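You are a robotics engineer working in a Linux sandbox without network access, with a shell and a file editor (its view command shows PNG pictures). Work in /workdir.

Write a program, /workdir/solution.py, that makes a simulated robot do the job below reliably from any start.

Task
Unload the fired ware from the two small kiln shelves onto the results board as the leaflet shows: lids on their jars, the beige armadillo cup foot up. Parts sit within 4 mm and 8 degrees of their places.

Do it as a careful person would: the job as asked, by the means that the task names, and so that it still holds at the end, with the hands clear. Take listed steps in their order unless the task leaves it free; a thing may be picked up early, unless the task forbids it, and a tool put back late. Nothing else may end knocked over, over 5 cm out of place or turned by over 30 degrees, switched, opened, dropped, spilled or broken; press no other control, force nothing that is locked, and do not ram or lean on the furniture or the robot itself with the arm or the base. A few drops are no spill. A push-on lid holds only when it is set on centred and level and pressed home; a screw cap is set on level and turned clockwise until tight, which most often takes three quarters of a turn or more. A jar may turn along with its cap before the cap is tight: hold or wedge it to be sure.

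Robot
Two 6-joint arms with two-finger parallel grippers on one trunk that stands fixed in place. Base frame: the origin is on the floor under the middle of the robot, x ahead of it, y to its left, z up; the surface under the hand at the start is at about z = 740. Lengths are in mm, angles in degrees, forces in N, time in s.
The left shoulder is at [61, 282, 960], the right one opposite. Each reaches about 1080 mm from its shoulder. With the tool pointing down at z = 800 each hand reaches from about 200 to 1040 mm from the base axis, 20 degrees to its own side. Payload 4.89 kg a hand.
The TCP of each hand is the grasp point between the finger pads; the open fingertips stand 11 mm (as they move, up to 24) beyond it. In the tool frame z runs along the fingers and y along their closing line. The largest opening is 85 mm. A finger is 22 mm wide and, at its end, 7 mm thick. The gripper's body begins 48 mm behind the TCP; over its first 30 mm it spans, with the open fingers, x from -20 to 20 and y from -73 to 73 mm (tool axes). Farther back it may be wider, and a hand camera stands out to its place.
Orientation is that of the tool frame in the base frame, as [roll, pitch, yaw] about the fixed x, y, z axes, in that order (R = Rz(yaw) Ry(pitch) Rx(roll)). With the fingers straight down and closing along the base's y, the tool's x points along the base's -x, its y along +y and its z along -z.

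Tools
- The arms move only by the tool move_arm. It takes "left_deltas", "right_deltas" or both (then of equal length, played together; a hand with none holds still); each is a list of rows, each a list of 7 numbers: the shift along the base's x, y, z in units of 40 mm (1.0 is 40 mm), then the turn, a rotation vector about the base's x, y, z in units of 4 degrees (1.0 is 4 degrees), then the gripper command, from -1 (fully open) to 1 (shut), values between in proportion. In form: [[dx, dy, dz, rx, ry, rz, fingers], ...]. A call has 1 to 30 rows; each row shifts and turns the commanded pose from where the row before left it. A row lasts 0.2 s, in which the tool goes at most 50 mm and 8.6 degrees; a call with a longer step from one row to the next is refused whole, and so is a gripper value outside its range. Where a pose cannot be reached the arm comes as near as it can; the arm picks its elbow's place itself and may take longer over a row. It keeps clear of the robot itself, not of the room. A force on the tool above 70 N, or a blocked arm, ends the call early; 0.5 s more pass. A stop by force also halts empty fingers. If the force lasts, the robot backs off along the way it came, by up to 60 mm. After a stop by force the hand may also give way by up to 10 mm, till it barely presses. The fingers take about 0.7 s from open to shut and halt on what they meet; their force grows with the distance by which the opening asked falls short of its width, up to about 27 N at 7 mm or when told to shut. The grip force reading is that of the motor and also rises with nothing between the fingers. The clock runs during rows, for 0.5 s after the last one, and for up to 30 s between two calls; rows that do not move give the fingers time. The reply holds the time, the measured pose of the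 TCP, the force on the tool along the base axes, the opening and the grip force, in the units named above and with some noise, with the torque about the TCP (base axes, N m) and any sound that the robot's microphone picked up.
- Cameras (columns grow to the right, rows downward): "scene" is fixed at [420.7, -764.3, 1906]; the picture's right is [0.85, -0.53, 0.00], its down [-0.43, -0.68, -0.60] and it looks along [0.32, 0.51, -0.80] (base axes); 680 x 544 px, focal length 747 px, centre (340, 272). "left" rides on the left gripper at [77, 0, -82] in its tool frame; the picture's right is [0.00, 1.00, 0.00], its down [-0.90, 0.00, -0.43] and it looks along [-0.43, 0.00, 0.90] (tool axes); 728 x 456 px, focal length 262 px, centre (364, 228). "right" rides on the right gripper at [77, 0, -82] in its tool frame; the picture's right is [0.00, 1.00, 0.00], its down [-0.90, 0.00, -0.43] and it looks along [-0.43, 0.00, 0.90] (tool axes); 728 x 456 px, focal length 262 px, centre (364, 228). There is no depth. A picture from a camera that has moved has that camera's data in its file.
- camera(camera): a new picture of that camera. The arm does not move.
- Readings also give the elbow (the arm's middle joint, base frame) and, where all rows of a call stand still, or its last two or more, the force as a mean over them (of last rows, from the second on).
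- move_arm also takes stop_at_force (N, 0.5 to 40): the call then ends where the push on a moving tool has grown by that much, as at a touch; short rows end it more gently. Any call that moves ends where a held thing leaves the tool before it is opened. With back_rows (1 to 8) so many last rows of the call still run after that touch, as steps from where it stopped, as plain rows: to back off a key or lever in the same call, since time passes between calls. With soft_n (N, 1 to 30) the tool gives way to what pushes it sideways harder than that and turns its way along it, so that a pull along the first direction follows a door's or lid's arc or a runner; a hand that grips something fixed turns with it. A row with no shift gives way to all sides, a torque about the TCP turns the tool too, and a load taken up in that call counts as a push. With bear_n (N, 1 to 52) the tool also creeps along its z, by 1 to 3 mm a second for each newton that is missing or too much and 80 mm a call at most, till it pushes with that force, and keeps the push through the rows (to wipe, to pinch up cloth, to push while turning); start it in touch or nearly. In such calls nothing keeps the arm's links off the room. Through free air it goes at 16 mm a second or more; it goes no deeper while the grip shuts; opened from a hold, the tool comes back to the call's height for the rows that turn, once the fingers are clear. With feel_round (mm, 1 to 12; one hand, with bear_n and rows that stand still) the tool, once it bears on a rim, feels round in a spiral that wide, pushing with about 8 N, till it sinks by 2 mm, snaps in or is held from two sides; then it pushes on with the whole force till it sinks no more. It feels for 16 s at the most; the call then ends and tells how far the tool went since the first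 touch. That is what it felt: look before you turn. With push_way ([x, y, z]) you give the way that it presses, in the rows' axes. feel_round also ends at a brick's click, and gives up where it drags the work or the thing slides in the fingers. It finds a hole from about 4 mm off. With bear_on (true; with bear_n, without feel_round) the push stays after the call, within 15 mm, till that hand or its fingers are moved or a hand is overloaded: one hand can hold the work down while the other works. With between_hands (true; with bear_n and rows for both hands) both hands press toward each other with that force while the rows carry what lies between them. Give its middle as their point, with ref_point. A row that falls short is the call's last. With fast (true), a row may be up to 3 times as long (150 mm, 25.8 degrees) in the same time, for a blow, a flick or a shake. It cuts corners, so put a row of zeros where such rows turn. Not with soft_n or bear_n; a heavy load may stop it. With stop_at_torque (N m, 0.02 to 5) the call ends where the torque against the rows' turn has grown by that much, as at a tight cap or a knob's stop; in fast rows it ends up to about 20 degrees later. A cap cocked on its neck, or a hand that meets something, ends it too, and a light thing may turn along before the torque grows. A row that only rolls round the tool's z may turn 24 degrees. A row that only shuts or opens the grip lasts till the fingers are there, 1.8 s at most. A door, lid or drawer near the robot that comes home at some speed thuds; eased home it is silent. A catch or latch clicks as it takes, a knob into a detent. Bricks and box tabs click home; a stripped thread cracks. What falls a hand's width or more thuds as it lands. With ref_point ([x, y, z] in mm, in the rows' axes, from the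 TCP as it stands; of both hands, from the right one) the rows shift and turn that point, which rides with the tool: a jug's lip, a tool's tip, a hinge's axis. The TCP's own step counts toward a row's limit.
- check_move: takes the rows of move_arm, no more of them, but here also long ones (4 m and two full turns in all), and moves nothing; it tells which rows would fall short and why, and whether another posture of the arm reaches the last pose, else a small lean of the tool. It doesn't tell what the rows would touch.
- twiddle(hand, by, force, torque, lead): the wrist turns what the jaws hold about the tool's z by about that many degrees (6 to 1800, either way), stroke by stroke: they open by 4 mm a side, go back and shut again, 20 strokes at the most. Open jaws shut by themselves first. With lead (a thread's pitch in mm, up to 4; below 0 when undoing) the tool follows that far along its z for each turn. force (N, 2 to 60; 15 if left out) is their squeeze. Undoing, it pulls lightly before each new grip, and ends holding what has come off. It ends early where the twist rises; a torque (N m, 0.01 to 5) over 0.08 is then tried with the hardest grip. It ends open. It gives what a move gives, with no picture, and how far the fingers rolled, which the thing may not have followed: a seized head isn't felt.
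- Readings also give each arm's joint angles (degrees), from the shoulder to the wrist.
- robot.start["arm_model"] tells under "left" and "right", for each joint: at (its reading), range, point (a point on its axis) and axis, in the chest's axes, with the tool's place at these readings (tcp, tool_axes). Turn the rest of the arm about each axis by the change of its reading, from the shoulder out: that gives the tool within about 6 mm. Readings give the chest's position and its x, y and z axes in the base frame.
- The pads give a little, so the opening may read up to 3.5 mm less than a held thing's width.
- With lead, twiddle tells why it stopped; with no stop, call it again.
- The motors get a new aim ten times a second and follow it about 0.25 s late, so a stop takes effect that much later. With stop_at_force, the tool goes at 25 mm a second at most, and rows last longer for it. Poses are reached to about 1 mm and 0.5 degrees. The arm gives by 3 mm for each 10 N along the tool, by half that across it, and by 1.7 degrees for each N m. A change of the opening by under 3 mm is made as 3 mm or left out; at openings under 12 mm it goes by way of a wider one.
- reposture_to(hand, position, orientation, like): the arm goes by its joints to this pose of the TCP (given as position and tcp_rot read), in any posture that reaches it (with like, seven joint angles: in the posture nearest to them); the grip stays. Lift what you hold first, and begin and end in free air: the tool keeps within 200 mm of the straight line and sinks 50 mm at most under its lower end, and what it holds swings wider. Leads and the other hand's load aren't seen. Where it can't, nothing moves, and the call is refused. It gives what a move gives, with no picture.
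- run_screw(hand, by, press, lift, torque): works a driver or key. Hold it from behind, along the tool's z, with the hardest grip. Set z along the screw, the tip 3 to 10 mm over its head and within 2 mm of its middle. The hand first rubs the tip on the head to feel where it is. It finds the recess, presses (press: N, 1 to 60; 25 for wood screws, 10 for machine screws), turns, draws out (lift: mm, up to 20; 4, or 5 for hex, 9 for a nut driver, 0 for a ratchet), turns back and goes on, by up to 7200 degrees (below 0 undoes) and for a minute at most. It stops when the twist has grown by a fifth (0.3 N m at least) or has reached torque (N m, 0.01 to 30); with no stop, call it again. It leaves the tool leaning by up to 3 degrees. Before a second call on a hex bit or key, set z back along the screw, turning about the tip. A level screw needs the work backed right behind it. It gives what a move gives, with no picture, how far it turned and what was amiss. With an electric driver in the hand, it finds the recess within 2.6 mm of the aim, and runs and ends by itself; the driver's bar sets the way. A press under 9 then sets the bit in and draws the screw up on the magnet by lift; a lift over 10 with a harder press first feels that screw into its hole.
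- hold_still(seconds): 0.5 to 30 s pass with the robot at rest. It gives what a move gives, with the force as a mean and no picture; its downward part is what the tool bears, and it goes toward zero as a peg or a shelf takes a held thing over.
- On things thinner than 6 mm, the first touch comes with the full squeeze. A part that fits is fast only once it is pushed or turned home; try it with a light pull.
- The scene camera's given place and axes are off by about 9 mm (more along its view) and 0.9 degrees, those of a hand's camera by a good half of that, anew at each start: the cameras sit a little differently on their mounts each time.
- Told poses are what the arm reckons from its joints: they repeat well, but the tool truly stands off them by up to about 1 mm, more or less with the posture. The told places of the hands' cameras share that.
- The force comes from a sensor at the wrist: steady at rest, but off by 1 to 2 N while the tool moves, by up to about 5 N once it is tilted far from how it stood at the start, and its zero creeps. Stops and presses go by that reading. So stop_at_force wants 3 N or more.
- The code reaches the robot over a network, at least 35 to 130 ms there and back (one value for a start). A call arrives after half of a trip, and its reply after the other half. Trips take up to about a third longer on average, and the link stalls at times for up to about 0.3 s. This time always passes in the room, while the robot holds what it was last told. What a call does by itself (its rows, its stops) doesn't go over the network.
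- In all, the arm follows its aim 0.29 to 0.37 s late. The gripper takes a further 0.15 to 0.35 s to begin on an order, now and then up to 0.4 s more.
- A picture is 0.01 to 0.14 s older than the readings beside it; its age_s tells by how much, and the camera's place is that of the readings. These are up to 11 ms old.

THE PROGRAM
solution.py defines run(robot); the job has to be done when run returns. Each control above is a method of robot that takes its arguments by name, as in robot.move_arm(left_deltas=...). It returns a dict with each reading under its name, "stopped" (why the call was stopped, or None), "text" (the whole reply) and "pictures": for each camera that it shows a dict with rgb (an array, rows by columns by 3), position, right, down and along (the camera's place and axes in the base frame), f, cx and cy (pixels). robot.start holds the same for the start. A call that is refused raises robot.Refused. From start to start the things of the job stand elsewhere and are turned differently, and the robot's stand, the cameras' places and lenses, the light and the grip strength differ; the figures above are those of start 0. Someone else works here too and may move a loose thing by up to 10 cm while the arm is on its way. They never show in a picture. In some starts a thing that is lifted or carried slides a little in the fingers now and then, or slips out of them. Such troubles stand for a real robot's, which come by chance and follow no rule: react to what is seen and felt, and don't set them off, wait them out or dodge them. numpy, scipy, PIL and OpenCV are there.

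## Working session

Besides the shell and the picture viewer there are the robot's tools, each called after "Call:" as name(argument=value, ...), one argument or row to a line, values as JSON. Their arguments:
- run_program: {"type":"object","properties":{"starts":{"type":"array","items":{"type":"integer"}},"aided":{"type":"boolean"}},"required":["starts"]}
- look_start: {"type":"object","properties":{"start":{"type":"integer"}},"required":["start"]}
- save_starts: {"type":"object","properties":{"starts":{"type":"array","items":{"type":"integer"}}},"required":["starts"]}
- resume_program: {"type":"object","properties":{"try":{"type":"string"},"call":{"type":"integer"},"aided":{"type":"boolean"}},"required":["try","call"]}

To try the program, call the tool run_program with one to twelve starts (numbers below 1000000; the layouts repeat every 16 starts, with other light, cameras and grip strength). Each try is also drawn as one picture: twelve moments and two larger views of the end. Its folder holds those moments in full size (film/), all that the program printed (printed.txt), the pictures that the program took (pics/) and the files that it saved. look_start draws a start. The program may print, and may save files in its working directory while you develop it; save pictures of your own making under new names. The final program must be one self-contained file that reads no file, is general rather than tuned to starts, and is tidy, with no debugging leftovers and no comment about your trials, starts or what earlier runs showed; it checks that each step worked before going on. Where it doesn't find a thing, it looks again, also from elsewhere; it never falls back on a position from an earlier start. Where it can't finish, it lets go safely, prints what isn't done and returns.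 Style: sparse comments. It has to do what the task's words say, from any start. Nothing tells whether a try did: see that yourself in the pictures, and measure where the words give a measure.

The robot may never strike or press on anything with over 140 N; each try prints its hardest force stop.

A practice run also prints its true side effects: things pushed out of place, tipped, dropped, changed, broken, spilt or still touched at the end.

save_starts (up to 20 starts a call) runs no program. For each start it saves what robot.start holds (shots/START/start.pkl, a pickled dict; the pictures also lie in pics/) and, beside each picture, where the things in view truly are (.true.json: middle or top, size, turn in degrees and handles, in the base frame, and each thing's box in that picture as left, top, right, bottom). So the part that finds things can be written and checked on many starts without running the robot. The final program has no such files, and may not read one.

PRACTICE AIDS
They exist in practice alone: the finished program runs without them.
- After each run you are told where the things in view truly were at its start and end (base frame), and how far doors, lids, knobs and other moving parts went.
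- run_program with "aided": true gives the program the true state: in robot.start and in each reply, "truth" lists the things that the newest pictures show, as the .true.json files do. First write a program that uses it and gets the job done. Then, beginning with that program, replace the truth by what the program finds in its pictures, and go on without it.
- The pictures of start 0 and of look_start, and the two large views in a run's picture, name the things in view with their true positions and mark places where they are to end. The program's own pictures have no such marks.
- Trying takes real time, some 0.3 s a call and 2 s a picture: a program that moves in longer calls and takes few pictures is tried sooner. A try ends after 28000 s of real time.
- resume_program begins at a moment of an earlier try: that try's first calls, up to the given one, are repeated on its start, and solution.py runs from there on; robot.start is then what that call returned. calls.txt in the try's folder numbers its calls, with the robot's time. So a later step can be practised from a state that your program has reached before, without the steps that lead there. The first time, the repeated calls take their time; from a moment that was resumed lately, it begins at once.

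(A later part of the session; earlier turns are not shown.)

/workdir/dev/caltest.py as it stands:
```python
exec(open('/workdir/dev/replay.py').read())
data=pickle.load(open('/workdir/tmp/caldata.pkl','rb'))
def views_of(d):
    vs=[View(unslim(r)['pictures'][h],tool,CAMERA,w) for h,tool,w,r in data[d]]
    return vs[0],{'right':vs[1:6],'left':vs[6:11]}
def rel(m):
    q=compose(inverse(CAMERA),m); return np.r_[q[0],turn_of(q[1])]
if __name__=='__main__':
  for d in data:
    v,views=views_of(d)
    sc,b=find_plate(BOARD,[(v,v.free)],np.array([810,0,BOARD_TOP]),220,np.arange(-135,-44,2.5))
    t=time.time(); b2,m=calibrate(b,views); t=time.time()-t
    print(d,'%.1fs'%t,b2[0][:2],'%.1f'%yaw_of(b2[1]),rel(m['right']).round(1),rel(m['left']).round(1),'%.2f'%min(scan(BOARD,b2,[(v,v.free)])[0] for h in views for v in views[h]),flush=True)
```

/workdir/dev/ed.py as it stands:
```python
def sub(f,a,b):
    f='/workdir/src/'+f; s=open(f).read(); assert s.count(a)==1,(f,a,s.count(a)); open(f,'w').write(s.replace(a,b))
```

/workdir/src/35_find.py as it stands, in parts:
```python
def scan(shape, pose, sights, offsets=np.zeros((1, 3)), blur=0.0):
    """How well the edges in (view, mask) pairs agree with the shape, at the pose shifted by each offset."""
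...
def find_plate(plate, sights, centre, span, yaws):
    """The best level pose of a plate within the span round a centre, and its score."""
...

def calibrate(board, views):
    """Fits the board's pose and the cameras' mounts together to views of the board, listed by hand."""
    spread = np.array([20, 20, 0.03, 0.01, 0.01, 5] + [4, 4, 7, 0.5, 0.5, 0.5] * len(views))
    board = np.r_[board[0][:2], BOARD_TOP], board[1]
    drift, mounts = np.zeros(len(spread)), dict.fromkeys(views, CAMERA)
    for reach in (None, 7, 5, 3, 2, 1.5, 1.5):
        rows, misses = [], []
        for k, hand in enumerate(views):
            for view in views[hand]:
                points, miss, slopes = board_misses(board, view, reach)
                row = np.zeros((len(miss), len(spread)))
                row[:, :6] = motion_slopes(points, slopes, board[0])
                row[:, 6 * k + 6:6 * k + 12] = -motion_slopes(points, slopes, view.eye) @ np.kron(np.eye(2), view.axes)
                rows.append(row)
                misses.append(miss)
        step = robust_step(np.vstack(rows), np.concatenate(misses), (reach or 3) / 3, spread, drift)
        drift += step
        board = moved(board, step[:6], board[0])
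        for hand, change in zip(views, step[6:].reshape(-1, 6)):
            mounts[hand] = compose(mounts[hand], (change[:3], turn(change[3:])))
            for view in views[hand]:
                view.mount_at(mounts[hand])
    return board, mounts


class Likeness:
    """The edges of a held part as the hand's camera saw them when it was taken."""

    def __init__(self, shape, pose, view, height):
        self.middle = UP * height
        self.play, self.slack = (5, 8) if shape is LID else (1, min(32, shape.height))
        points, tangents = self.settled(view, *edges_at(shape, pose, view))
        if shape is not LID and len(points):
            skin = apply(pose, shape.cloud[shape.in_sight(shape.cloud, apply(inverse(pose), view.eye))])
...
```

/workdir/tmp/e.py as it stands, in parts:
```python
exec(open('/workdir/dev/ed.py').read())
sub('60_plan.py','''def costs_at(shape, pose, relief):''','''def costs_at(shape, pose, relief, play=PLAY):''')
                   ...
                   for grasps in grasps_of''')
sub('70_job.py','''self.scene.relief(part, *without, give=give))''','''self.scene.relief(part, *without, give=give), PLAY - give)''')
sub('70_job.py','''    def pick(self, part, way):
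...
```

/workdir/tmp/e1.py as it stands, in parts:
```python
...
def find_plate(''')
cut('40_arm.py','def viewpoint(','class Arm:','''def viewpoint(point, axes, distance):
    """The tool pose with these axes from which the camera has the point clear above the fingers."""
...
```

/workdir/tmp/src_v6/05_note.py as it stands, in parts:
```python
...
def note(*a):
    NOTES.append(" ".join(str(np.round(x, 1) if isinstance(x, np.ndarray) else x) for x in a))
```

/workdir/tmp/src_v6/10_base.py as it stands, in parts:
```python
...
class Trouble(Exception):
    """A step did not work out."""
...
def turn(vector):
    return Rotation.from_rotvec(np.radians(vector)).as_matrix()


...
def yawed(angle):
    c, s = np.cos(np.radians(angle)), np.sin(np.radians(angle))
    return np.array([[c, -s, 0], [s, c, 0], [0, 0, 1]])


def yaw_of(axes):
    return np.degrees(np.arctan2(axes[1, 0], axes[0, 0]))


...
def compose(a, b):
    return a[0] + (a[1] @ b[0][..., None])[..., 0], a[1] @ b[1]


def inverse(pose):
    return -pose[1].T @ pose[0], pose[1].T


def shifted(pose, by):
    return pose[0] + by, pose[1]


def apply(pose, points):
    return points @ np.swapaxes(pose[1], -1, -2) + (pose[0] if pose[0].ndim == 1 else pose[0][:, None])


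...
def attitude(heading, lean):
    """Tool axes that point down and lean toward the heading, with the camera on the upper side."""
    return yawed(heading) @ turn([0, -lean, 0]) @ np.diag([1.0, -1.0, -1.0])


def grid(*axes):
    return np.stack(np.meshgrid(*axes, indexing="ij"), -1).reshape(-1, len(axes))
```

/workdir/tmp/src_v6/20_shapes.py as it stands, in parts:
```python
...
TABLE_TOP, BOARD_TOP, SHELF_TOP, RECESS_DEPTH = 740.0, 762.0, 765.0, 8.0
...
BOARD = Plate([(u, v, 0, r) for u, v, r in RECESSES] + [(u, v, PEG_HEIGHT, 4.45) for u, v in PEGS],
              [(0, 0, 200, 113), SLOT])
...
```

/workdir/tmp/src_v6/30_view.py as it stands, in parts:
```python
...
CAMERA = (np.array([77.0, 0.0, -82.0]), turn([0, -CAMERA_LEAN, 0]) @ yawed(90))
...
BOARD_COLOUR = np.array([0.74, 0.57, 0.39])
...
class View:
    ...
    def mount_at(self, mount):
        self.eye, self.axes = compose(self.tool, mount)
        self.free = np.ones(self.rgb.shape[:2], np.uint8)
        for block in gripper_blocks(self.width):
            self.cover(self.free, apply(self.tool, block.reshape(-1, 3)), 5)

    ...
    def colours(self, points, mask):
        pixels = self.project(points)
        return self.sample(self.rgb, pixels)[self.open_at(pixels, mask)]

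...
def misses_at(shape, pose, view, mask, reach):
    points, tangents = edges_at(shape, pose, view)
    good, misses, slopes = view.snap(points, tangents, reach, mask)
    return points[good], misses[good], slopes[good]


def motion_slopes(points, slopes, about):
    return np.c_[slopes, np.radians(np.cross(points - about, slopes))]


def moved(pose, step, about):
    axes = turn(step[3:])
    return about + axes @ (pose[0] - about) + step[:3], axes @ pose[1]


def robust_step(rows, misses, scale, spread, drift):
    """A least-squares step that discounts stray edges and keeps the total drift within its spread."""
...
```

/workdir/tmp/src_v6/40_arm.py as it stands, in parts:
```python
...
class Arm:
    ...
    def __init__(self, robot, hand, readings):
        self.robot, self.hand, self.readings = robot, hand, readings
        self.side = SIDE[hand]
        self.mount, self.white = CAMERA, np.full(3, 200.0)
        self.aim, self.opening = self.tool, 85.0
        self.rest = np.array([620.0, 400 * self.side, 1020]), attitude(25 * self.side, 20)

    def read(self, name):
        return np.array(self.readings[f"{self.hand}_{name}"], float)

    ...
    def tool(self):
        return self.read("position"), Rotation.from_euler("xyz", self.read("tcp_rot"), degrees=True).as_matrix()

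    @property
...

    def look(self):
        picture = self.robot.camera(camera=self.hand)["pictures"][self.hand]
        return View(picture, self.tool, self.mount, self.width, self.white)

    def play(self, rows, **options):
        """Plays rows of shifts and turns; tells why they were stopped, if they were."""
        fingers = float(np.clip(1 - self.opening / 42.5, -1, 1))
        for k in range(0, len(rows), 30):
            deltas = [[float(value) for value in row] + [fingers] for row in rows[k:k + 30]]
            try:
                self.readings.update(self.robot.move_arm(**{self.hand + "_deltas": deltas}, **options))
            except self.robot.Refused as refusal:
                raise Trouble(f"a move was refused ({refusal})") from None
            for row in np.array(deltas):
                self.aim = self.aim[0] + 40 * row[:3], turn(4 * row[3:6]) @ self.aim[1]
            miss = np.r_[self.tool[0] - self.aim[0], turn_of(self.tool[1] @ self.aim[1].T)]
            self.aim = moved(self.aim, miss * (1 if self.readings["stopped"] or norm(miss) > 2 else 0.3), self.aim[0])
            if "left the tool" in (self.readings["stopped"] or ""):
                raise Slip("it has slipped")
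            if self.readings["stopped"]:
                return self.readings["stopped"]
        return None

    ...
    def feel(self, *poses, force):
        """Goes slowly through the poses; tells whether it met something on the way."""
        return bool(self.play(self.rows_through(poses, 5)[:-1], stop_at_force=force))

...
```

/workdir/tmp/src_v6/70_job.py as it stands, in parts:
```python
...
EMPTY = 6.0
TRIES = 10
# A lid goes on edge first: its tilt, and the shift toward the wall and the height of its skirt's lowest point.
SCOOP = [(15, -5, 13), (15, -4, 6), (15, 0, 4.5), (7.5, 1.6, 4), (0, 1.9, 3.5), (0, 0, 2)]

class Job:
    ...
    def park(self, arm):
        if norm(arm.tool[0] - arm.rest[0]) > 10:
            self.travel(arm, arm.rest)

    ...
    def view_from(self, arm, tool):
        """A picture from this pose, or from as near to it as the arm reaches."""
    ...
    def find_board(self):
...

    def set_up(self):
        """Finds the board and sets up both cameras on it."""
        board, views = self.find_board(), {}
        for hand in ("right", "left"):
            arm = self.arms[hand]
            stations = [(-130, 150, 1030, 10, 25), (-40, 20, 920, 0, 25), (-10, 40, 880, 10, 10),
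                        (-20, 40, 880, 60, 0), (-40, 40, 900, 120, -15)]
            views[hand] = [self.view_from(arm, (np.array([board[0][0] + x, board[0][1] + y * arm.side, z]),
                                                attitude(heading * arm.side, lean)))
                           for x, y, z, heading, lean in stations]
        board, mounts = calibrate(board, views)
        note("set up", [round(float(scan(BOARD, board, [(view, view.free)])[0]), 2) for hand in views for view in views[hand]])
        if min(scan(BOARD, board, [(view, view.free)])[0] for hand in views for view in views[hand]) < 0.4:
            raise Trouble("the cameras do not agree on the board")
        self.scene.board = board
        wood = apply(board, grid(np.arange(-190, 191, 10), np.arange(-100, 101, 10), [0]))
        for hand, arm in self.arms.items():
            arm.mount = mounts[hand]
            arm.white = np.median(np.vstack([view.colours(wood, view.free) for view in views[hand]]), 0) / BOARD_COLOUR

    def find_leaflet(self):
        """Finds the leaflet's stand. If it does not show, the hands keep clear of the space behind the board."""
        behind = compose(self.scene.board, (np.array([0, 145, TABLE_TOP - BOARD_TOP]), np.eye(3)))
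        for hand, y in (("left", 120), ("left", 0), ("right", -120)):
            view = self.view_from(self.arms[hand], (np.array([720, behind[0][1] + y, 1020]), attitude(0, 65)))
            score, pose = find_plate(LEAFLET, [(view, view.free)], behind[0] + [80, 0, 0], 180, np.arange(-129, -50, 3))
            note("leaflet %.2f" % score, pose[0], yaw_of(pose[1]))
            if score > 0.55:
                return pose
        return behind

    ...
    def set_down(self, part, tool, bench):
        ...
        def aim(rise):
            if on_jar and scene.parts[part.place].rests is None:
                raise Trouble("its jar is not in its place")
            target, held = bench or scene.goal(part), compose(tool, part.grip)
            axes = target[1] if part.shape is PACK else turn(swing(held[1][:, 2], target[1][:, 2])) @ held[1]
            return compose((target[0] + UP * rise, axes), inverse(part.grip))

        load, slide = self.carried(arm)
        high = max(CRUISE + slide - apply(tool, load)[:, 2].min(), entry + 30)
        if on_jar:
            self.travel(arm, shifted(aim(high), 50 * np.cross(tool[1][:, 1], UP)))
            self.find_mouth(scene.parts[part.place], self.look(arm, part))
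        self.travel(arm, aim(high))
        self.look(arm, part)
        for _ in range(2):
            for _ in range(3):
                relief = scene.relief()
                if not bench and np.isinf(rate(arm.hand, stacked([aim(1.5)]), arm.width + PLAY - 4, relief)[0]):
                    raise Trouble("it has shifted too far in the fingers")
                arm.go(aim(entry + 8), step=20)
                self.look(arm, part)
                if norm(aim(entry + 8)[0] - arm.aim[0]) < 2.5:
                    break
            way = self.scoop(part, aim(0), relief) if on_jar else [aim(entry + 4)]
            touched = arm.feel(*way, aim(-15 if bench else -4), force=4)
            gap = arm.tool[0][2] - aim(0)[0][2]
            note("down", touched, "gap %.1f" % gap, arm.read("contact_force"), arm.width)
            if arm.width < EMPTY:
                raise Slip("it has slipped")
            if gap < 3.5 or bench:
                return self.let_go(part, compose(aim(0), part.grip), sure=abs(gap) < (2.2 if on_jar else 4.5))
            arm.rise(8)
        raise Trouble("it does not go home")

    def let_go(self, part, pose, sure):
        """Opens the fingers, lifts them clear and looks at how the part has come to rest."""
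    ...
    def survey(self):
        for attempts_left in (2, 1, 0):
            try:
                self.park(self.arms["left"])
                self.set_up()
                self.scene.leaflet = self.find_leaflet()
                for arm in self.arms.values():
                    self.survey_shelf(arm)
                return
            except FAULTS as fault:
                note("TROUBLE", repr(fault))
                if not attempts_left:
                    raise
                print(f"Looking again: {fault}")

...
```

View /workdir/tmp/m.png

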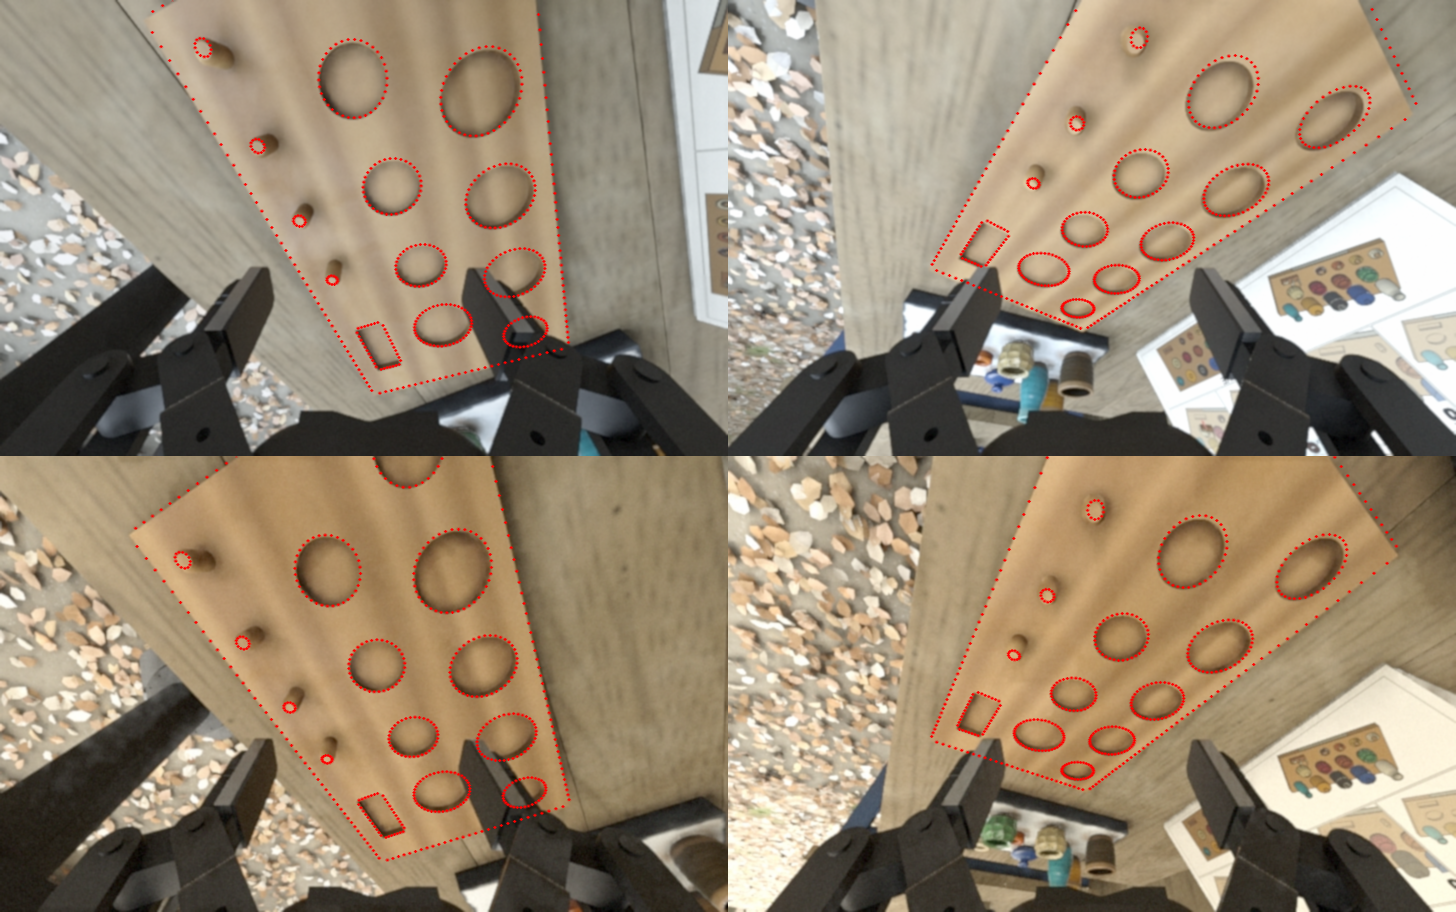

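```bash
cd /workdir; export OMP_NUM_THREADS=1; cp tmp/src_v6/35_find.py src/35_find.py; cat > tmp/t.py <<'E'
__name__='x'
exec(open('/workdir/dev/caltest.py').read())
for d in data:
    v,views=views_of(d)
    sc,b=find_plate(BOARD,[(v,v.free)],np.array([810,0,BOARD_TOP]),220,np.arange(-135,-44,2.5))
    b2,m=calibrate(b,views); joint=[min(scan(BOARD,b2,[(v,v.free)])[0] for v in views[h]) for h in views]
    v,views=views_of(d); out=[]
    for h in views:
        bh,mh=calibrate(b,{h:views[h]})
        out.append((bh,rel(mh[h])-rel(m[h]),min(scan(BOARD,bh,[(v,v.free)])[0] for v in views[h])))
    print(d,'L-R',(out[1][0][0]-out[0][0][0])[:2].round(1),'yaw %.2f'%(yaw_of(out[1][0][1])-yaw_of(out[0][0][1])),'dR',out[0][1][:3].round(1),'dL',out[1][1][:3].round(1),'joint %.2f %.2f sep %.2f %.2f'%(*joint,out[0][2],out[1][2]),flush=True)
E
python3 tmp/t.py
```

```text
014_start10 L-R [0.2 0.4] yaw 0.02 dR [ 0.1 -0.  -0.1] dL [ 0.1 -0.1 -0.1] joint 0.86 0.85 sep 0.86 0.86
014_start14 L-R [0.5 0.2] yaw 0.13 dR [ 0.3 -0.   0. ] dL [ 0.2 -0.2 -0.1] joint 0.87 0.85 sep 0.87 0.86
014_start15 L-R [ 1.1 -0.2] yaw -0.04 dR [0.6 0.1 0.2] dL [ 0.4 -0.1 -0.1] joint 0.83 0.84 sep 0.84 0.85
014_start16 L-R [ 0.8 -0.3] yaw -0.00 dR [ 0.5 -0.1  0.2] dL [ 0.3 -0.1 -0. ] joint 0.83 0.84 sep 0.83 0.85
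014_start17 L-R [-0.9  0.2] yaw -0.07 dR [-0.4 -0.1 -0.1] dL [-0.5  0.   0.1] joint 0.85 0.82 sep 0.85 0.82
014_start20 L-R [ 0.2 -0.2] yaw 0.14 dR [ 0.2 -0.   0.1] dL [ 0.  -0.1  0. ] joint 0.84 0.86 sep 0.84 0.86
014_start23 L-R [ 1.  -0.8] yaw -0.48 dR [0.1 0.2 0. ] dL [ 1.4  0.3 -0.2] joint 0.84 0.65 sep 0.84 0.82
014_start9 L-R [0.4 0.2] yaw -0.06 dR [ 0.1  0.  -0. ] dL [ 0.2 -0.  -0. ] joint 0.83 0.80 sep 0.83 0.80
015_start0 L-R [ 0.1 -0.2] yaw 0.11 dR [0.1 0.  0.1] dL [0. 0. 0.] joint 0.86 0.85 sep 0.87 0.85
015_start1 L-R [-0.3 -0.2] yaw -0.08 dR [-0.1 -0.   0. ] dL [-0.1  0.1  0.1] joint 0.85 0.81 sep 0.85 0.81
015_start11 L-R [ 0.6 -0.6] yaw -0.31 dR [0.1 0.3 0.2] dL [0.4 0.5 0.2] joint 0.80 0.79 sep 0.80 0.80
015_start12 L-R [-0.5  0.3] yaw 0.14 dR [-0.3 -0.2 -0.1] dL [-0.2 -0.1 -0. ] joint 0.83 0.85 sep 0.83 0.85
015_start13 L-R [ 0.6 -0.6] yaw -0.19 dR [0.1 0.2 0.1] dL [0.6 0.2 0. ] joint 0.85 0.82 sep 0.85 0.84
015_start2 L-R [-0.5 -0.2] yaw -0.10 dR [-0.3  0.   0. ] dL [-0.2  0.1  0.1] joint 0.83 0.84 sep 0.83 0.85
015_start3 L-R [-0.9  0.2] yaw 0.03 dR [-0.3 -0.1 -0.1] dL [-0.5 -0.1  0.1] joint 0.80 0.83 sep 0.80 0.85
015_start4 L-R [-0.3  0.9] yaw 0.04 dR [-0.1 -0.2 -0.1] dL [-0.3 -0.3 -0.1] joint 0.82 0.76 sep 0.82 0.78
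015_start5 L-R [0.1 0.5] yaw -0.01 dR [ 0.   0.  -0.1] dL [ 0.  -0.1 -0.1] joint 0.84 0.85 sep 0.84 0.85
015_start6 L-R [-1.   0.5] yaw 0.09 dR [-0.3 -0.2 -0.1] dL [-0.7  0.1  0.1] joint 0.85 0.81 sep 0.85 0.86
015_start7 L-R [-0.2 -0.6] yaw 0.22 dR [-0.1  0.1  0. ] dL [-0.2  0.   0.2] joint 0.82 0.82 sep 0.82 0.83
015_start8 L-R [-0.7 -0.4] yaw -0.26 dR [-0.4  0.1  0. ] dL [-0.2  0.3  0.1] joint 0.83 0.83 sep 0.83 0.84
018_start40 L-R [-0.4 -0.3] yaw -0.26 dR [-0.3  0.2  0. ] dL [-0.1  0.2  0.1] joint 0.84 0.85 sep 0.85 0.85
018_start41 L-R [0.3 0.5] yaw -0.02 dR [ 0.2 -0.  -0. ] dL [ 0.2 -0.1 -0.1] joint 0.85 0.84 sep 0.85 0.84
018_start42 L-R [-0.4  0.8] yaw -0.11 dR [-0.3 -0.2 -0.2] dL [-0.1 -0.1 -0.1] joint 0.85 0.86 sep 0.85 0.86
018_start43 L-R [-0.6 -0.3] yaw -0.20 dR [-0.3  0.1  0. ] dL [-0.2  0.2  0.1] joint 0.82 0.81 sep 0.82 0.82
018_start44 L-R [0.6 0.7] yaw 0.03 dR [ 0.3 -0.1 -0. ] dL [ 0.2 -0.2 -0.2] joint 0.84 0.85 sep 0.84 0.85
018_start45 L-R [-0.5 -0.3] yaw -0.02 dR [-0.1  0.   0. ] dL [-0.2  0.1  0.2] joint 0.83 0.83 sep 0.84 0.84
018_start46 L-R [-0.3  0.6] yaw -0.02 dR [-0.1 -0.3 -0.2] dL [-0.1 -0.  -0.1] joint 0.82 0.84 sep 0.83 0.84
018_start47 L-R [-0.8  0.3] yaw 0.03 dR [-0.4 -0.2 -0.1] dL [-0.3 -0.   0. ] joint 0.84 0.85 sep 0.84 0.86
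018_start48 L-R [ 0.4 -0.1] yaw -0.04 dR [0.2 0.  0. ] dL [0.3 0.1 0. ] joint 0.85 0.82 sep 0.85 0.82
018_start49 L-R [0.7 0.3] yaw 0.19 dR [ 0.2 -0.   0. ] dL [ 0.3 -0.3 -0.1] joint 0.85 0.80 sep 0.85 0.80
018_start50 L-R [ 1.1 -2.1] yaw -0.25 dR [0.1 0.1 0.1] dL [ 2.   0.1 -0.1] joint 0.83 0.50 sep 0.83 0.82
018_start51 L-R [0.4 0.8] yaw -0.06 dR [ 0.1 -0.  -0.1] dL [ 0.3 -0.2 -0.2] joint 0.83 0.86 sep 0.84 0.87
```

```bash
cd /workdir; export OMP_NUM_THREADS=1; python3 - <<'E'
exec(open('dev/ed.py').read())
s=open('src/35_find.py').read()
a=s.index('def calibrate'); b=s.index('class Likeness')
new='''def calibrate(board, views):
    """Fits the board's pose and a camera's mount together to that camera's views of the board."""
    spread = np.array([20, 20, 0.03, 0.01, 0.01, 5, 4, 4, 7, 0.5, 0.5, 0.5])
    board, mount, drift = (np.r_[board[0][:2], BOARD_TOP], board[1]), CAMERA, np.zeros(12)
    for reach in (20, 14, 10, 7, 5, 3, 2, 1.5, 1.5):
        rows, misses = [], []
        for view in views:
            view.mount_at(mount)
            points, miss, slopes = misses_at(BOARD, board, view, view.free, reach)
            by_mount = -motion_slopes(points, slopes, view.eye) @ np.kron(np.eye(2), view.axes)
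            rows.append(np.c_[motion_slopes(points, slopes, board[0]), by_mount])
            misses.append(miss)
        step = robust_step(np.vstack(rows), np.concatenate(misses), reach / 3, spread, drift)
        drift += step
        board, mount = moved(board, step[:6], board[0]), compose(mount, (step[6:9], turn(step[9:])))
    return board, mount


'''
open('src/35_find.py','w').write(s[:a]+new+s[b:])
s=open('src/70_job.py').read()
a=s.index('    def set_up'); b=s.index('    def find_leaflet')
new='''    def set_up(self, arm, board):
        """Sets up the arm's camera on the board; gives the board's pose as this arm reckons it."""
        views = [self.view_from(arm, (np.array([board[0][0] + x, board[0][1] + y * arm.side, z]),
                                      attitude(heading * arm.side, lean)))
                 for x, y, z, heading, lean in ((-130, 150, 1030, 10, 25), (-40, 20, 920, 0, 25), (-10, 40, 880, 10, 10),
                                                (-20, 40, 880, 60, 0), (-40, 40, 900, 120, -15))]
        board, mount = calibrate(board, views)
        note("set up", [round(float(scan(BOARD, board, [(view, view.free)])[0]), 2) for view in views], board[0], yaw_of(board[1]))
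        if min(scan(BOARD, board, [(view, view.free)])[0] for view in views) < 0.45:
            raise Trouble(f"the {arm.hand} camera's views of the board do not agree")
        wood = apply(board, grid(np.arange(-190, 191, 10), np.arange(-100, 101, 10), [0]))
        arm.mount = mount
        arm.white = np.median(np.vstack([view.colours(wood, view.free) for view in views]), 0) / BOARD_COLOUR
        return board

'''
open('src/70_job.py','w').write(s[:a]+new+s[b:])
sub('70_job.py','''                self.park(self.arms["left"])
                self.set_up()
''','''                left, right = self.arms.values()
                self.park(left)
                board = self.scene.board = self.set_up(right, self.find_board())
                left.correct(compose(board, inverse(self.set_up(left, board))))
''')
sub('40_arm.py','''        self.mount, self.white = CAMERA, np.full(3, 200.0)
''','''        self.mount, self.white = CAMERA, np.full(3, 200.0)
        self.frame = np.zeros(3), np.eye(3)
''')
sub('40_arm.py','''        return self.read("position"), Rotation.from_euler("xyz", self.read("tcp_rot"), degrees=True).as_matrix()
''','''        axes = Rotation.from_euler("xyz", self.read("tcp_rot"), degrees=True).as_matrix()
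        return compose(self.frame, (self.read("position"), axes))
''')
sub('40_arm.py','''    def look(self):
''','''    def correct(self, change):
        """Changes the frame of this arm's poses, so that they agree with the other's."""
        self.frame, self.aim = compose(change, self.frame), compose(change, self.aim)

    def look(self):
''')
sub('40_arm.py','''            deltas = [[float(value) for value in row] + [fingers] for row in rows[k:k + 30]]
''','''            batch = np.array(rows[k:k + 30])
            deltas = [row + [fingers] for row in (batch @ np.kron(np.eye(2), self.frame[1])).tolist()]
''')
sub('40_arm.py','''            for row in np.array(deltas):
                self.aim = self.aim[0] + 40 * row[:3], turn(4 * row[3:6]) @ self.aim[1]
''','''            for row in batch:
                self.aim = self.aim[0] + 40 * row[:3], turn(4 * row[3:]) @ self.aim[1]
''')
E
cat > tmp/t.py <<'E'
__name__='x'
exec(open('/workdir/dev/caltest.py').read())
rng=np.random.default_rng(0); bad=0;n=0
for d in data:
    v,views=views_of(d); ref={}
    sc,b=find_plate(BOARD,[(v,v.free)],np.array([810,0,BOARD_TOP]),220,np.arange(-135,-44,2.5))
    for h in views: ref[h]=calibrate(b,views[h])
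    for h in views:
        tools=[w.tool for w in views[h]]
        for k in range(5):
            err=np.r_[rng.normal(size=3)*[6.6,6.6,12.6],rng.normal(size=3)*.7]
            want=compose(CAMERA,(err[:3],turn(err[3:])))
            T=compose(ref[h][1],inverse(want))
            for w,t in zip(views[h],tools): w.tool=compose(t,T)
            b0=shifted((ref[h][0][0],yawed(rng.normal()*.7)@ref[h][0][1]),rng.normal(size=3)*(7 if h=='right' else 1.5))
            b2,m=calibrate(b0,views[h]); n+=1
            s=min(scan(BOARD,b2,[(w,w.free)])[0] for w in views[h])
            if s<0.7: bad+=1; print(d,h,err.round(1),(b0[0]-ref[h][0][0]).round(1),'%.2f'%s,flush=True)
print(bad,n)
E
python3 tmp/t.py
```

```text
014_start10 right [ -4.1   0.3 -29.3  -0.2  -0.9  -0.5] [-2.2  2.9  7.3] 0.11
014_start10 right [-8.3 10.  17.   0.5  0.2 -0.2] [13.7 12.6  9.2] 0.10
014_start15 right [-4.6 -9.7 15.2  1.1 -0.9 -0.8] [ -6.7 -21.7  -8. ] 0.05
014_start15 left [18.2  6.9 -9.8 -0.9 -0.7 -0. ] [-1.1 -1.9  2.1] -0.02
014_start16 right [ 7.9  4.2  7.  -2.6  0.2 -0. ] [-4.4  0.4  2.9] 0.06
014_start16 left [-9.1 13.2 11.9 -0.3 -0.6 -0.7] [-1.  -1.1  1.2] 0.14
014_start17 right [ -2.4   3.9 -18.1   1.5  -0.9   0.6] [ 8.1 -2.7  1.1] 0.13
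014_start17 right [ 0.4  7.3 -4.1 -2.1 -0.5  0.1] [ 5.4  7.1 -1. ] 0.04
014_start23 right [-7.6 -9.  -2.9  1.6  0.2  0.5] [ 5.5 -9.4 -3. ] 0.03
014_start23 left [-3.9  5.1 30.1 -1.2 -0.5  0.8] [ 1.7 -1.5  0.5] 0.23
014_start23 left [ -5.3 -12.3 -13.5   1.1   0.9  -0.2] [ 1.6 -0.3 -1.9] 0.15
014_start9 right [-11.4   8.    6.4  -1.3  -0.4  -0.5] [-10.1   5.3  -2.8] -0.02
014_start9 left [  4.9   2.3 -29.7   0.7  -0.2  -0.9] [ 0.8 -1.6  3.7] 0.11
014_start9 left [ -8.  -11.4 -14.5   1.   -0.1  -0.3] [-0.9 -1.  -1. ] 0.19
015_start0 right [-6.1  3.4 -1.3  0.  -0.6  0.6] [ 6.  15.6 -0.4] 0.04
015_start1 right [ 3.9 -6.8  3.8  0.8  1.2 -0.5] [  0.4 -20.5  -3.7] 0.00
015_start1 left [-16.8  -2.2   9.6  -0.3  -1.1   0.2] [-0.4 -1.7 -1.1] 0.04
015_start1 left [  4.8  -9.3 -33.5  -0.1   0.   -0.8] [-1.2  0.6 -0.5] 0.04
015_start11 left [ 1.3 19.  -2.2 -0.7  0.2  0.8] [-1.4  0.7 -4.8] 0.01
015_start11 left [11.4 10.5  7.4  0.3  2.   1.6] [1.4 0.9 0.1] 0.01
015_start13 right [  1.4 -11.8 -12.8   0.8  -0.   -0.3] [19.2  7.2 -5.4] -0.01
015_start13 left [  3.5  10.  -16.2   0.    1.4   0.4] [-0.3 -1.2  1.7] 0.19
015_start13 left [14.9  7.7 -9.4 -0.6  1.6 -0.5] [ 2.6  2.6 -0.1] -0.02
015_start2 right [  1.6 -10.8 -11.4  -0.3  -0.   -0.2] [15.3  3.3  2.2] -0.03
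015_start4 right [-0.2 -0.4 -5.1 -1.  -1.2  0.1] [15.3 -1.3  7.1] 0.15
015_start4 left [  6.8 -11.5  -0.5   0.9   0.8   0.3] [ 2.6 -2.5  1.5] 0.17
015_start5 right [15.6 -0.2 30.5 -0.6 -0.4  1.8] [ 2.9 -2.4 -5.7] 0.23
015_start5 right [ 8.1 12.2 -6.7 -1.5  0.4 -0.6] [-2.6 15.6  0.8] -0.01
015_start5 left [  6.   -8.  -35.5   0.1   0.2   0.5] [-1.9 -2.4  0.8] 0.08
015_start6 right [-20.6   5.    4.3  -0.8  -0.5  -0.1] [-2.6  8.2  2.9] 0.02
018_start40 right [ 2.6 -8.9  3.4  1.1  0.3 -0.4] [13.7  5.1  0.7] 0.32
018_start42 right [ -3.2 -11.5  -6.2   1.5  -0.9   0. ] [ 8.4 18.6 -2.8] -0.02
018_start42 left [12.3 -5.4 -9.   0.3  1.4 -1.3] [ 1.9 -1.   3.1] -0.00
018_start43 left [ 10.6  -4.3 -18.4   1.1   0.2  -0.5] [-1.4  1.4  1.1] 0.09
018_start46 right [-15.3   8.5   5.2  -0.2   0.7  -0.4] [14.9 -6.3  2. ] -0.01
018_start47 right [ -3.2  -3.5 -31.8  -1.   -1.2   0.4] [ 1.9  4.6 -3.8] 0.06
018_start47 left [-19.9   3.6 -24.7   1.8   0.2  -0.4] [-1.2  0.2 -0.4] 0.12
018_start50 right [ 7.6  2.  18.8  0.1  1.5  0.4] [  1.3 -12.2   8.5] 0.09
018_start50 right [-1.8  8.1 27.8  0.   0.  -0.1] [15.5  9.   1.7] 0.03
018_start50 right [  7.  -13.6   1.6  -2.    0.8  -1.5] [-6.3 17.9 -8.9] 0.12
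018_start51 right [-14.8  11.4  -6.5   0.1  -1.8  -0.6] [10.5 -6.9  7.9] 0.01
018_start51 left [-4.  16.9 14.7 -0.5 -0.4  0.2] [-0.2  1.3 -2.6] 0.04
42 320
```

```bash
cd /workdir; export OMP_NUM_THREADS=1; python3 - <<'E'
exec(open('dev/ed.py').read())
sub('35_find.py','''def calibrate(board, views):
''','''def rough_misses(board, view):
    """The shift at which the view shows the board best, as misses along the three axes."""
    offsets = 4.0 * grid(*[np.arange(-11, 12)] * 3)
    best = offsets[scan(BOARD, board, [(view, view.free)], offsets, 2.0).argmax()]
    return np.tile(board[0], (3, 1)), best, np.eye(3)


def calibrate(board, views):
''')
sub('35_find.py','for reach in (20, 14, 10, 7, 5, 3, 2, 1.5, 1.5):','for k, reach in enumerate((3, 10, 7, 5, 3, 2, 1.5, 1.5)):')
sub('35_find.py','misses_at(BOARD, board, view, view.free, reach)\n            by_mount','misses_at(BOARD, board, view, view.free, reach) if k else rough_misses(board, view)\n            by_mount')
E
python3 tmp/t.py
```

```text
014_start10 right [ -4.1   0.3 -29.3  -0.2  -0.9  -0.5] [-2.2  2.9  7.3] 0.11
014_start10 right [-8.3 10.  17.   0.5  0.2 -0.2] [13.7 12.6  9.2] 0.19
014_start14 left [-12.8  -8.6  13.7  -0.   -0.2   1.2] [-0.9 -0.7  0.9] 0.13
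014_start15 right [ -0.5 -13.3  -8.2   0.5  -0.4   1. ] [-1.1 -3.3 -7. ] 0.12
014_start15 right [-4.6 -9.7 15.2  1.1 -0.9 -0.8] [ -6.7 -21.7  -8. ] 0.12
014_start15 left [18.2  6.9 -9.8 -0.9 -0.7 -0. ] [-1.1 -1.9  2.1] -0.02
014_start16 right [ 7.9  4.2  7.  -2.6  0.2 -0. ] [-4.4  0.4  2.9] -0.01
014_start16 left [-10.1  13.4  -5.   -0.6   1.   -0. ] [0.3 1.3 1.5] 0.60
014_start16 left [-9.1 13.2 11.9 -0.3 -0.6 -0.7] [-1.  -1.1  1.2] 0.04
014_start17 right [ 0.4  7.3 -4.1 -2.1 -0.5  0.1] [ 5.4  7.1 -1. ] 0.27
014_start17 left [ -8.6 -12.8 -13.2   0.8   0.7   0.2] [-0.2 -0.4 -0.5] 0.19
014_start17 left [-16.5  -5.7  -2.4   1.1   0.1   1. ] [-0.4 -5.8  0.7] 0.12
014_start20 right [  8.5   3.  -21.3  -0.5   0.9   0.2] [ 3.1  5.  -5. ] 0.43
014_start23 right [-7.6 -9.  -2.9  1.6  0.2  0.5] [ 5.5 -9.4 -3. ] 0.12
014_start23 left [-3.9  5.1 30.1 -1.2 -0.5  0.8] [ 1.7 -1.5  0.5] 0.20
014_start23 left [ -5.3 -12.3 -13.5   1.1   0.9  -0.2] [ 1.6 -0.3 -1.9] 0.05
014_start9 right [  8.4   3.1 -31.7  -0.2   0.1   0.3] [-4.5 -0.8  2.1] 0.11
014_start9 right [-11.4   8.    6.4  -1.3  -0.4  -0.5] [-10.1   5.3  -2.8] 0.19
014_start9 left [ 3.1  3.5 17.3 -1.3  1.2  0.9] [3.6 0.3 1.2] 0.18
014_start9 left [  4.9   2.3 -29.7   0.7  -0.2  -0.9] [ 0.8 -1.6  3.7] 0.11
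014_start9 left [ -8.  -11.4 -14.5   1.   -0.1  -0.3] [-0.9 -1.  -1. ] 0.18
015_start1 right [-1.1 -9.1  8.4  1.7  0.3 -0.7] [-10.9  -2.6   3.6] 0.12
015_start1 left [-16.8  -2.2   9.6  -0.3  -1.1   0.2] [-0.4 -1.7 -1.1] 0.06
015_start1 left [ -2.1  -5.8 -24.2  -0.5  -0.   -0.4] [0.1 1.3 3.3] 0.25
015_start1 left [  4.8  -9.3 -33.5  -0.1   0.   -0.8] [-1.2  0.6 -0.5] 0.10
015_start11 left [ 1.3 19.  -2.2 -0.7  0.2  0.8] [-1.4  0.7 -4.8] 0.03
015_start11 left [11.4 10.5  7.4  0.3  2.   1.6] [1.4 0.9 0.1] -0.00
015_start13 right [-8.8  2.  17.  -0.3 -0.9 -1.1] [11.1 -1.5 -7.3] 0.23
015_start13 right [-6.2  7.5 11.5 -2.1 -0.1  1.1] [-3.1 -1.6 -9.1] 0.18
015_start13 right [  1.4 -11.8 -12.8   0.8  -0.   -0.3] [19.2  7.2 -5.4] 0.01
015_start13 left [ -9.4   3.6 -24.7  -0.5  -0.3  -0.9] [ 1.   0.4 -1.4] 0.14
015_start13 left [  3.5  10.  -16.2   0.    1.4   0.4] [-0.3 -1.2  1.7] 0.18
015_start13 left [14.9  7.7 -9.4 -0.6  1.6 -0.5] [ 2.6  2.6 -0.1] 0.01
015_start2 right [ 6.3 -8.2 16.3  0.3 -0.2 -0.1] [-10.   14.3  -5.7] 0.18
015_start2 left [-13.5   6.9  21.8   1.   -0.7   0.3] [ 2.5 -2.9  0.6] 0.04
015_start2 left [ 0.7 12.7 16.5 -0.1 -1.1  1. ] [-1.7  1.1 -1.2] 0.04
015_start3 left [-17.1   7.   21.1  -0.6   0.8  -0.5] [-0.5  0.5  0.2] 0.08
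015_start4 left [  6.8 -11.5  -0.5   0.9   0.8   0.3] [ 2.6 -2.5  1.5] 0.39
015_start4 left [10.5 -3.8  9.5  0.3  1.7 -1. ] [-0.7  2.  -1.2] 0.30
015_start5 right [15.6 -0.2 30.5 -0.6 -0.4  1.8] [ 2.9 -2.4 -5.7] 0.11
015_start5 right [14.3 -6.6 11.3  0.8 -0.7 -1.3] [-5.6  1.6  2.3] 0.18
015_start5 right [ 8.1 12.2 -6.7 -1.5  0.4 -0.6] [-2.6 15.6  0.8] 0.06
015_start5 left [  6.   -8.  -35.5   0.1   0.2   0.5] [-1.9 -2.4  0.8] 0.09
015_start5 left [ 9.  14.1  3.4 -0.6 -1.4 -1.1] [ 0.3  0.4 -0.4] 0.04
015_start5 left [ -2.3 -13.3  -6.1   1.1  -0.9  -1.3] [-0.6 -1.9 -1.1] 0.17
015_start6 right [-20.6   5.    4.3  -0.8  -0.5  -0.1] [-2.6  8.2  2.9] 0.00
015_start6 left [-10.  -14.7 -14.8  -0.6  -0.   -1.3] [ 1.6  1.9 -0.8] 0.43
015_start7 right [ 11.3   2.  -23.7   0.6   0.4  -0.2] [5.1 1.6 3.4] 0.18
018_start40 right [ 2.6 -8.9  3.4  1.1  0.3 -0.4] [13.7  5.1  0.7] 0.48
018_start40 right [-5.3  2.9 24.2 -1.4  0.7  0.1] [ -0.9 -15.1  13.9] 0.26
018_start40 left [-10.1  -8.   18.5  -0.7  -0.6  -1. ] [1.4 0.5 0.1] 0.27
018_start41 left [-9.9 -7.5 21.2 -0.1 -0.8 -0.6] [-1.4 -0.9 -1.7] 0.23
018_start42 right [ -3.2 -11.5  -6.2   1.5  -0.9   0. ] [ 8.4 18.6 -2.8] -0.02
018_start42 right [-12.7 -10.6   7.8  -0.1  -1.3  -0.4] [-1.8 -6.1 -3.9] 0.30
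018_start42 left [12.3 -5.4 -9.   0.3  1.4 -1.3] [ 1.9 -1.   3.1] 0.16
018_start43 right [-11.3   9.   -3.8  -1.4   1.    0.9] [ 6.1 -2.5  0.4] 0.15
018_start43 left [ 10.6  -4.3 -18.4   1.1   0.2  -0.5] [-1.4  1.4  1.1] 0.22
018_start43 left [  4.1   1.5 -25.8  -0.8   0.2  -1.9] [-1.5  0.9 -0.3] 0.17
018_start45 left [14.4  8.9  5.5  1.7  0.9 -0.9] [ 0.4 -0.1  0.3] 0.11
018_start46 right [-13.2   4.5  22.6  -0.1  -0.1  -1.3] [10.2 -3.7 -6.8] 0.14
018_start46 right [-15.3   8.5   5.2  -0.2   0.7  -0.4] [14.9 -6.3  2. ] 0.09
018_start47 right [ -3.2  -3.5 -31.8  -1.   -1.2   0.4] [ 1.9  4.6 -3.8] 0.07
018_start47 right [-6.8  8.   3.3 -0.9  0.3 -0.5] [ 5.8 -5.7  3.4] 0.17
018_start47 left [-19.9   3.6 -24.7   1.8   0.2  -0.4] [-1.2  0.2 -0.4] 0.10
018_start48 right [ -1.2 -11.2   5.8   1.3  -1.1   0.7] [-0.6  1.3  0.1] 0.12
018_start48 left [ 4.9  7.5 26.4 -0.9 -0.6 -0.7] [ 1.1  1.1 -2.1] 0.29
018_start49 right [-14.2  -1.6   7.5  -0.3  -0.1   0.4] [  5.6 -13.3   0.7] 0.09
018_start50 right [ 7.6  2.  18.8  0.1  1.5  0.4] [  1.3 -12.2   8.5] 0.20
018_start50 right [-1.8  8.1 27.8  0.   0.  -0.1] [15.5  9.   1.7] 0.19
018_start50 right [  7.  -13.6   1.6  -2.    0.8  -1.5] [-6.3 17.9 -8.9] 0.21
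018_start51 right [ -7.9   6.6 -18.2   0.1  -0.6   0.1] [-6.9 -8.7  6.4] 0.20
018_start51 right [-14.8  11.4  -6.5   0.1  -1.8  -0.6] [10.5 -6.9  7.9] -0.02
018_start51 left [-13.8   6.   29.1  -0.7   1.8  -1.3] [ 1.  -0.9 -1.3] 0.26
018_start51 left [-4.  16.9 14.7 -0.5 -0.4  0.2] [-0.2  1.3 -2.6] 0.01
74 320
```

```bash
cd /workdir; export OMP_NUM_THREADS=1; python3 - <<'E'
exec(open('dev/ed.py').read())
s=open('src/35_find.py').read()
a=s.index('def rough_misses'); b=s.index('        rows, misses = [], []')
new='''def calibrate(board, views):
    """Fits the board's pose and a camera's mount together to that camera's views of the board."""
    board, offsets = (np.r_[board[0][:2], BOARD_TOP], board[1]), 4.0 * grid(*[np.arange(-10, 11)] * 3)
    for view in views:
        view.mount_at(CAMERA)
    shifts = [offsets[scan(BOARD, board, [(view, view.free)], offsets, 2.0).argmax()] for view in views]
    slopes = [np.c_[np.eye(3)[:, :2], -view.axes] for view in views]
    step = np.linalg.lstsq(np.vstack(slopes), np.concatenate(shifts), rcond=None)[0]
    board, mount = shifted(board, [*step[:2], 0]), compose(CAMERA, (step[2:], np.eye(3)))
    spread, drift = np.array([20, 20, 0.03, 0.01, 0.01, 5, 8, 8, 8, 0.5, 0.5, 0.5]), np.zeros(12)
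    for reach in (10, 7, 5, 3, 2, 1.5, 1.5):
'''
open('src/35_find.py','w').write(s[:a]+new+s[b:])
sub('35_find.py',' if k else rough_misses(board, view)','')
E
python3 tmp/t.py
```

```text
0 320
```

```bash
cd /workdir; python3 - <<'E'
exec(open('dev/ed.py').read())
sub('70_job.py','''        for _ in range(2):
            for _ in range(3):
                relief = scene.relief()''','''        for nudge in NUDGES:
            for _ in range(3):
                relief = scene.relief()''')
sub('70_job.py','''            touched = arm.feel(*way, aim(-15 if bench else -4), force=4)
''','''            touched = arm.feel(*[shifted(pose, nudge) for pose in (*way, aim(-15 if bench else -4))], force=4)
''')
sub('70_job.py','''                return self.let_go(part, compose(aim(0), part.grip), sure=abs(gap) < (2.2 if on_jar else 4.5))
''','''                pose = compose(shifted(aim(0), nudge), part.grip)
                return self.let_go(part, pose, sure=abs(gap) < (2.2 if on_jar else 4.5))
''')
sub('70_job.py','''TRIES = 10
''','''TRIES = 10
NUDGES = 1.8 * np.array([(0, 0, 0), (1, 0, 0), (0, 1, 0), (-1, 0, 0), (0, -1, 0)])
''')
E
sed -n '/def calibrate/,/^class Likeness/p' src/35_find.py; ls runs/018_start49; cat dev/final.py; cat runs/018_start49/printed.txt; head -5 runs/018_start49/calls.txt | cut -c1-200
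```

```text
def calibrate(board, views):
    """Fits the board's pose and a camera's mount together to that camera's views of the board."""
    board, offsets = (np.r_[board[0][:2], BOARD_TOP], board[1]), 4.0 * grid(*[np.arange(-10, 11)] * 3)
    for view in views:
        view.mount_at(CAMERA)
    shifts = [offsets[scan(BOARD, board, [(view, view.free)], offsets, 2.0).argmax()] for view in views]
    slopes = [np.c_[np.eye(3)[:, :2], -view.axes] for view in views]
    step = np.linalg.lstsq(np.vstack(slopes), np.concatenate(shifts), rcond=None)[0]
    board, mount = shifted(board, [*step[:2], 0]), compose(CAMERA, (step[2:], np.eye(3)))
    spread, drift = np.array([20, 20, 0.03, 0.01, 0.01, 5, 8, 8, 8, 0.5, 0.5, 0.5]), np.zeros(12)
    for reach in (10, 7, 5, 3, 2, 1.5, 1.5):
        rows, misses = [], []
        for view in views:
            view.mount_at(mount)
            points, miss, slopes = misses_at(BOARD, board, view, view.free, reach)
            by_mount = -motion_slopes(points, slopes, view.eye) @ np.kron(np.eye(2), view.axes)
            rows.append(np.c_[motion_slopes(points, slopes, board[0]), by_mount])
            misses.append(miss)
        step = robust_step(np.vstack(rows), np.concatenate(misses), reach / 3, spread, drift)
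        drift += step
        board, mount = moved(board, step[:6], board[0]), compose(mount, (step[6:9], turn(step[9:])))
    return board, mount


class Likeness:
calls.txt
film
film.png
log.pkl
notes.txt
pics
printed.txt
solution.py
exec(open('/workdir/dev/replay.py').read())
TN={'jar':'spice jar','lid':'spice jar lid','vase':'posy vase','cup':'armadillo cup','ring':'draw ring','pack':'slumped cone pat'}
import re,os
for d in sys.argv[1:]:
    st,log=loadlog(d); board=calib(d)[1]
    f=f'runs/{d}/notes.txt'; f=f if os.path.exists(f) else f'runs/{d}/printed.txt'
    out=[]
    for l in open(f).read().splitlines():
        if l.startswith('====='): name=' '.join(l.split()[1:3]); prev=None
        m=re.match(r'\s*\[(\d+) pic (\w+)',l)
        if m: prev=n if 'n' in dir() else None; n=int(m[1]); h=m[2]
        if l.startswith('placed'):
            w=[w for w in WARE if w[0]==name][0]; pl=w[3] if not isinstance(w[3],str) else [x for x in WARE if x[0]==w[3]][0][3]
            g=apply(board,np.array(pl,float)); head=yawed(yaw_of(viewat(d,log,n).tool[1])); e=[]
            for k in (prev,n):
                C=[t for t in log[k-1][2]['truth'] if t['name']==TN[name.split()[1]] and norm((t['centre']-g)[:2])<12]
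                e.append(((C[0]['centre']-g)@head)[:2].round(1).tolist() if C else None)
            if e[1]: out.append(f'{name} {e[0]}>{e[1]}')
    print(d,'; '.join(out))
All the ware is in its place.
calls 326 real 1368
1 6.0 s move_arm
2 12.2 s move_arm
3 12.3 s camera
4 16.6 s move_arm
5 16.7 s camera
```

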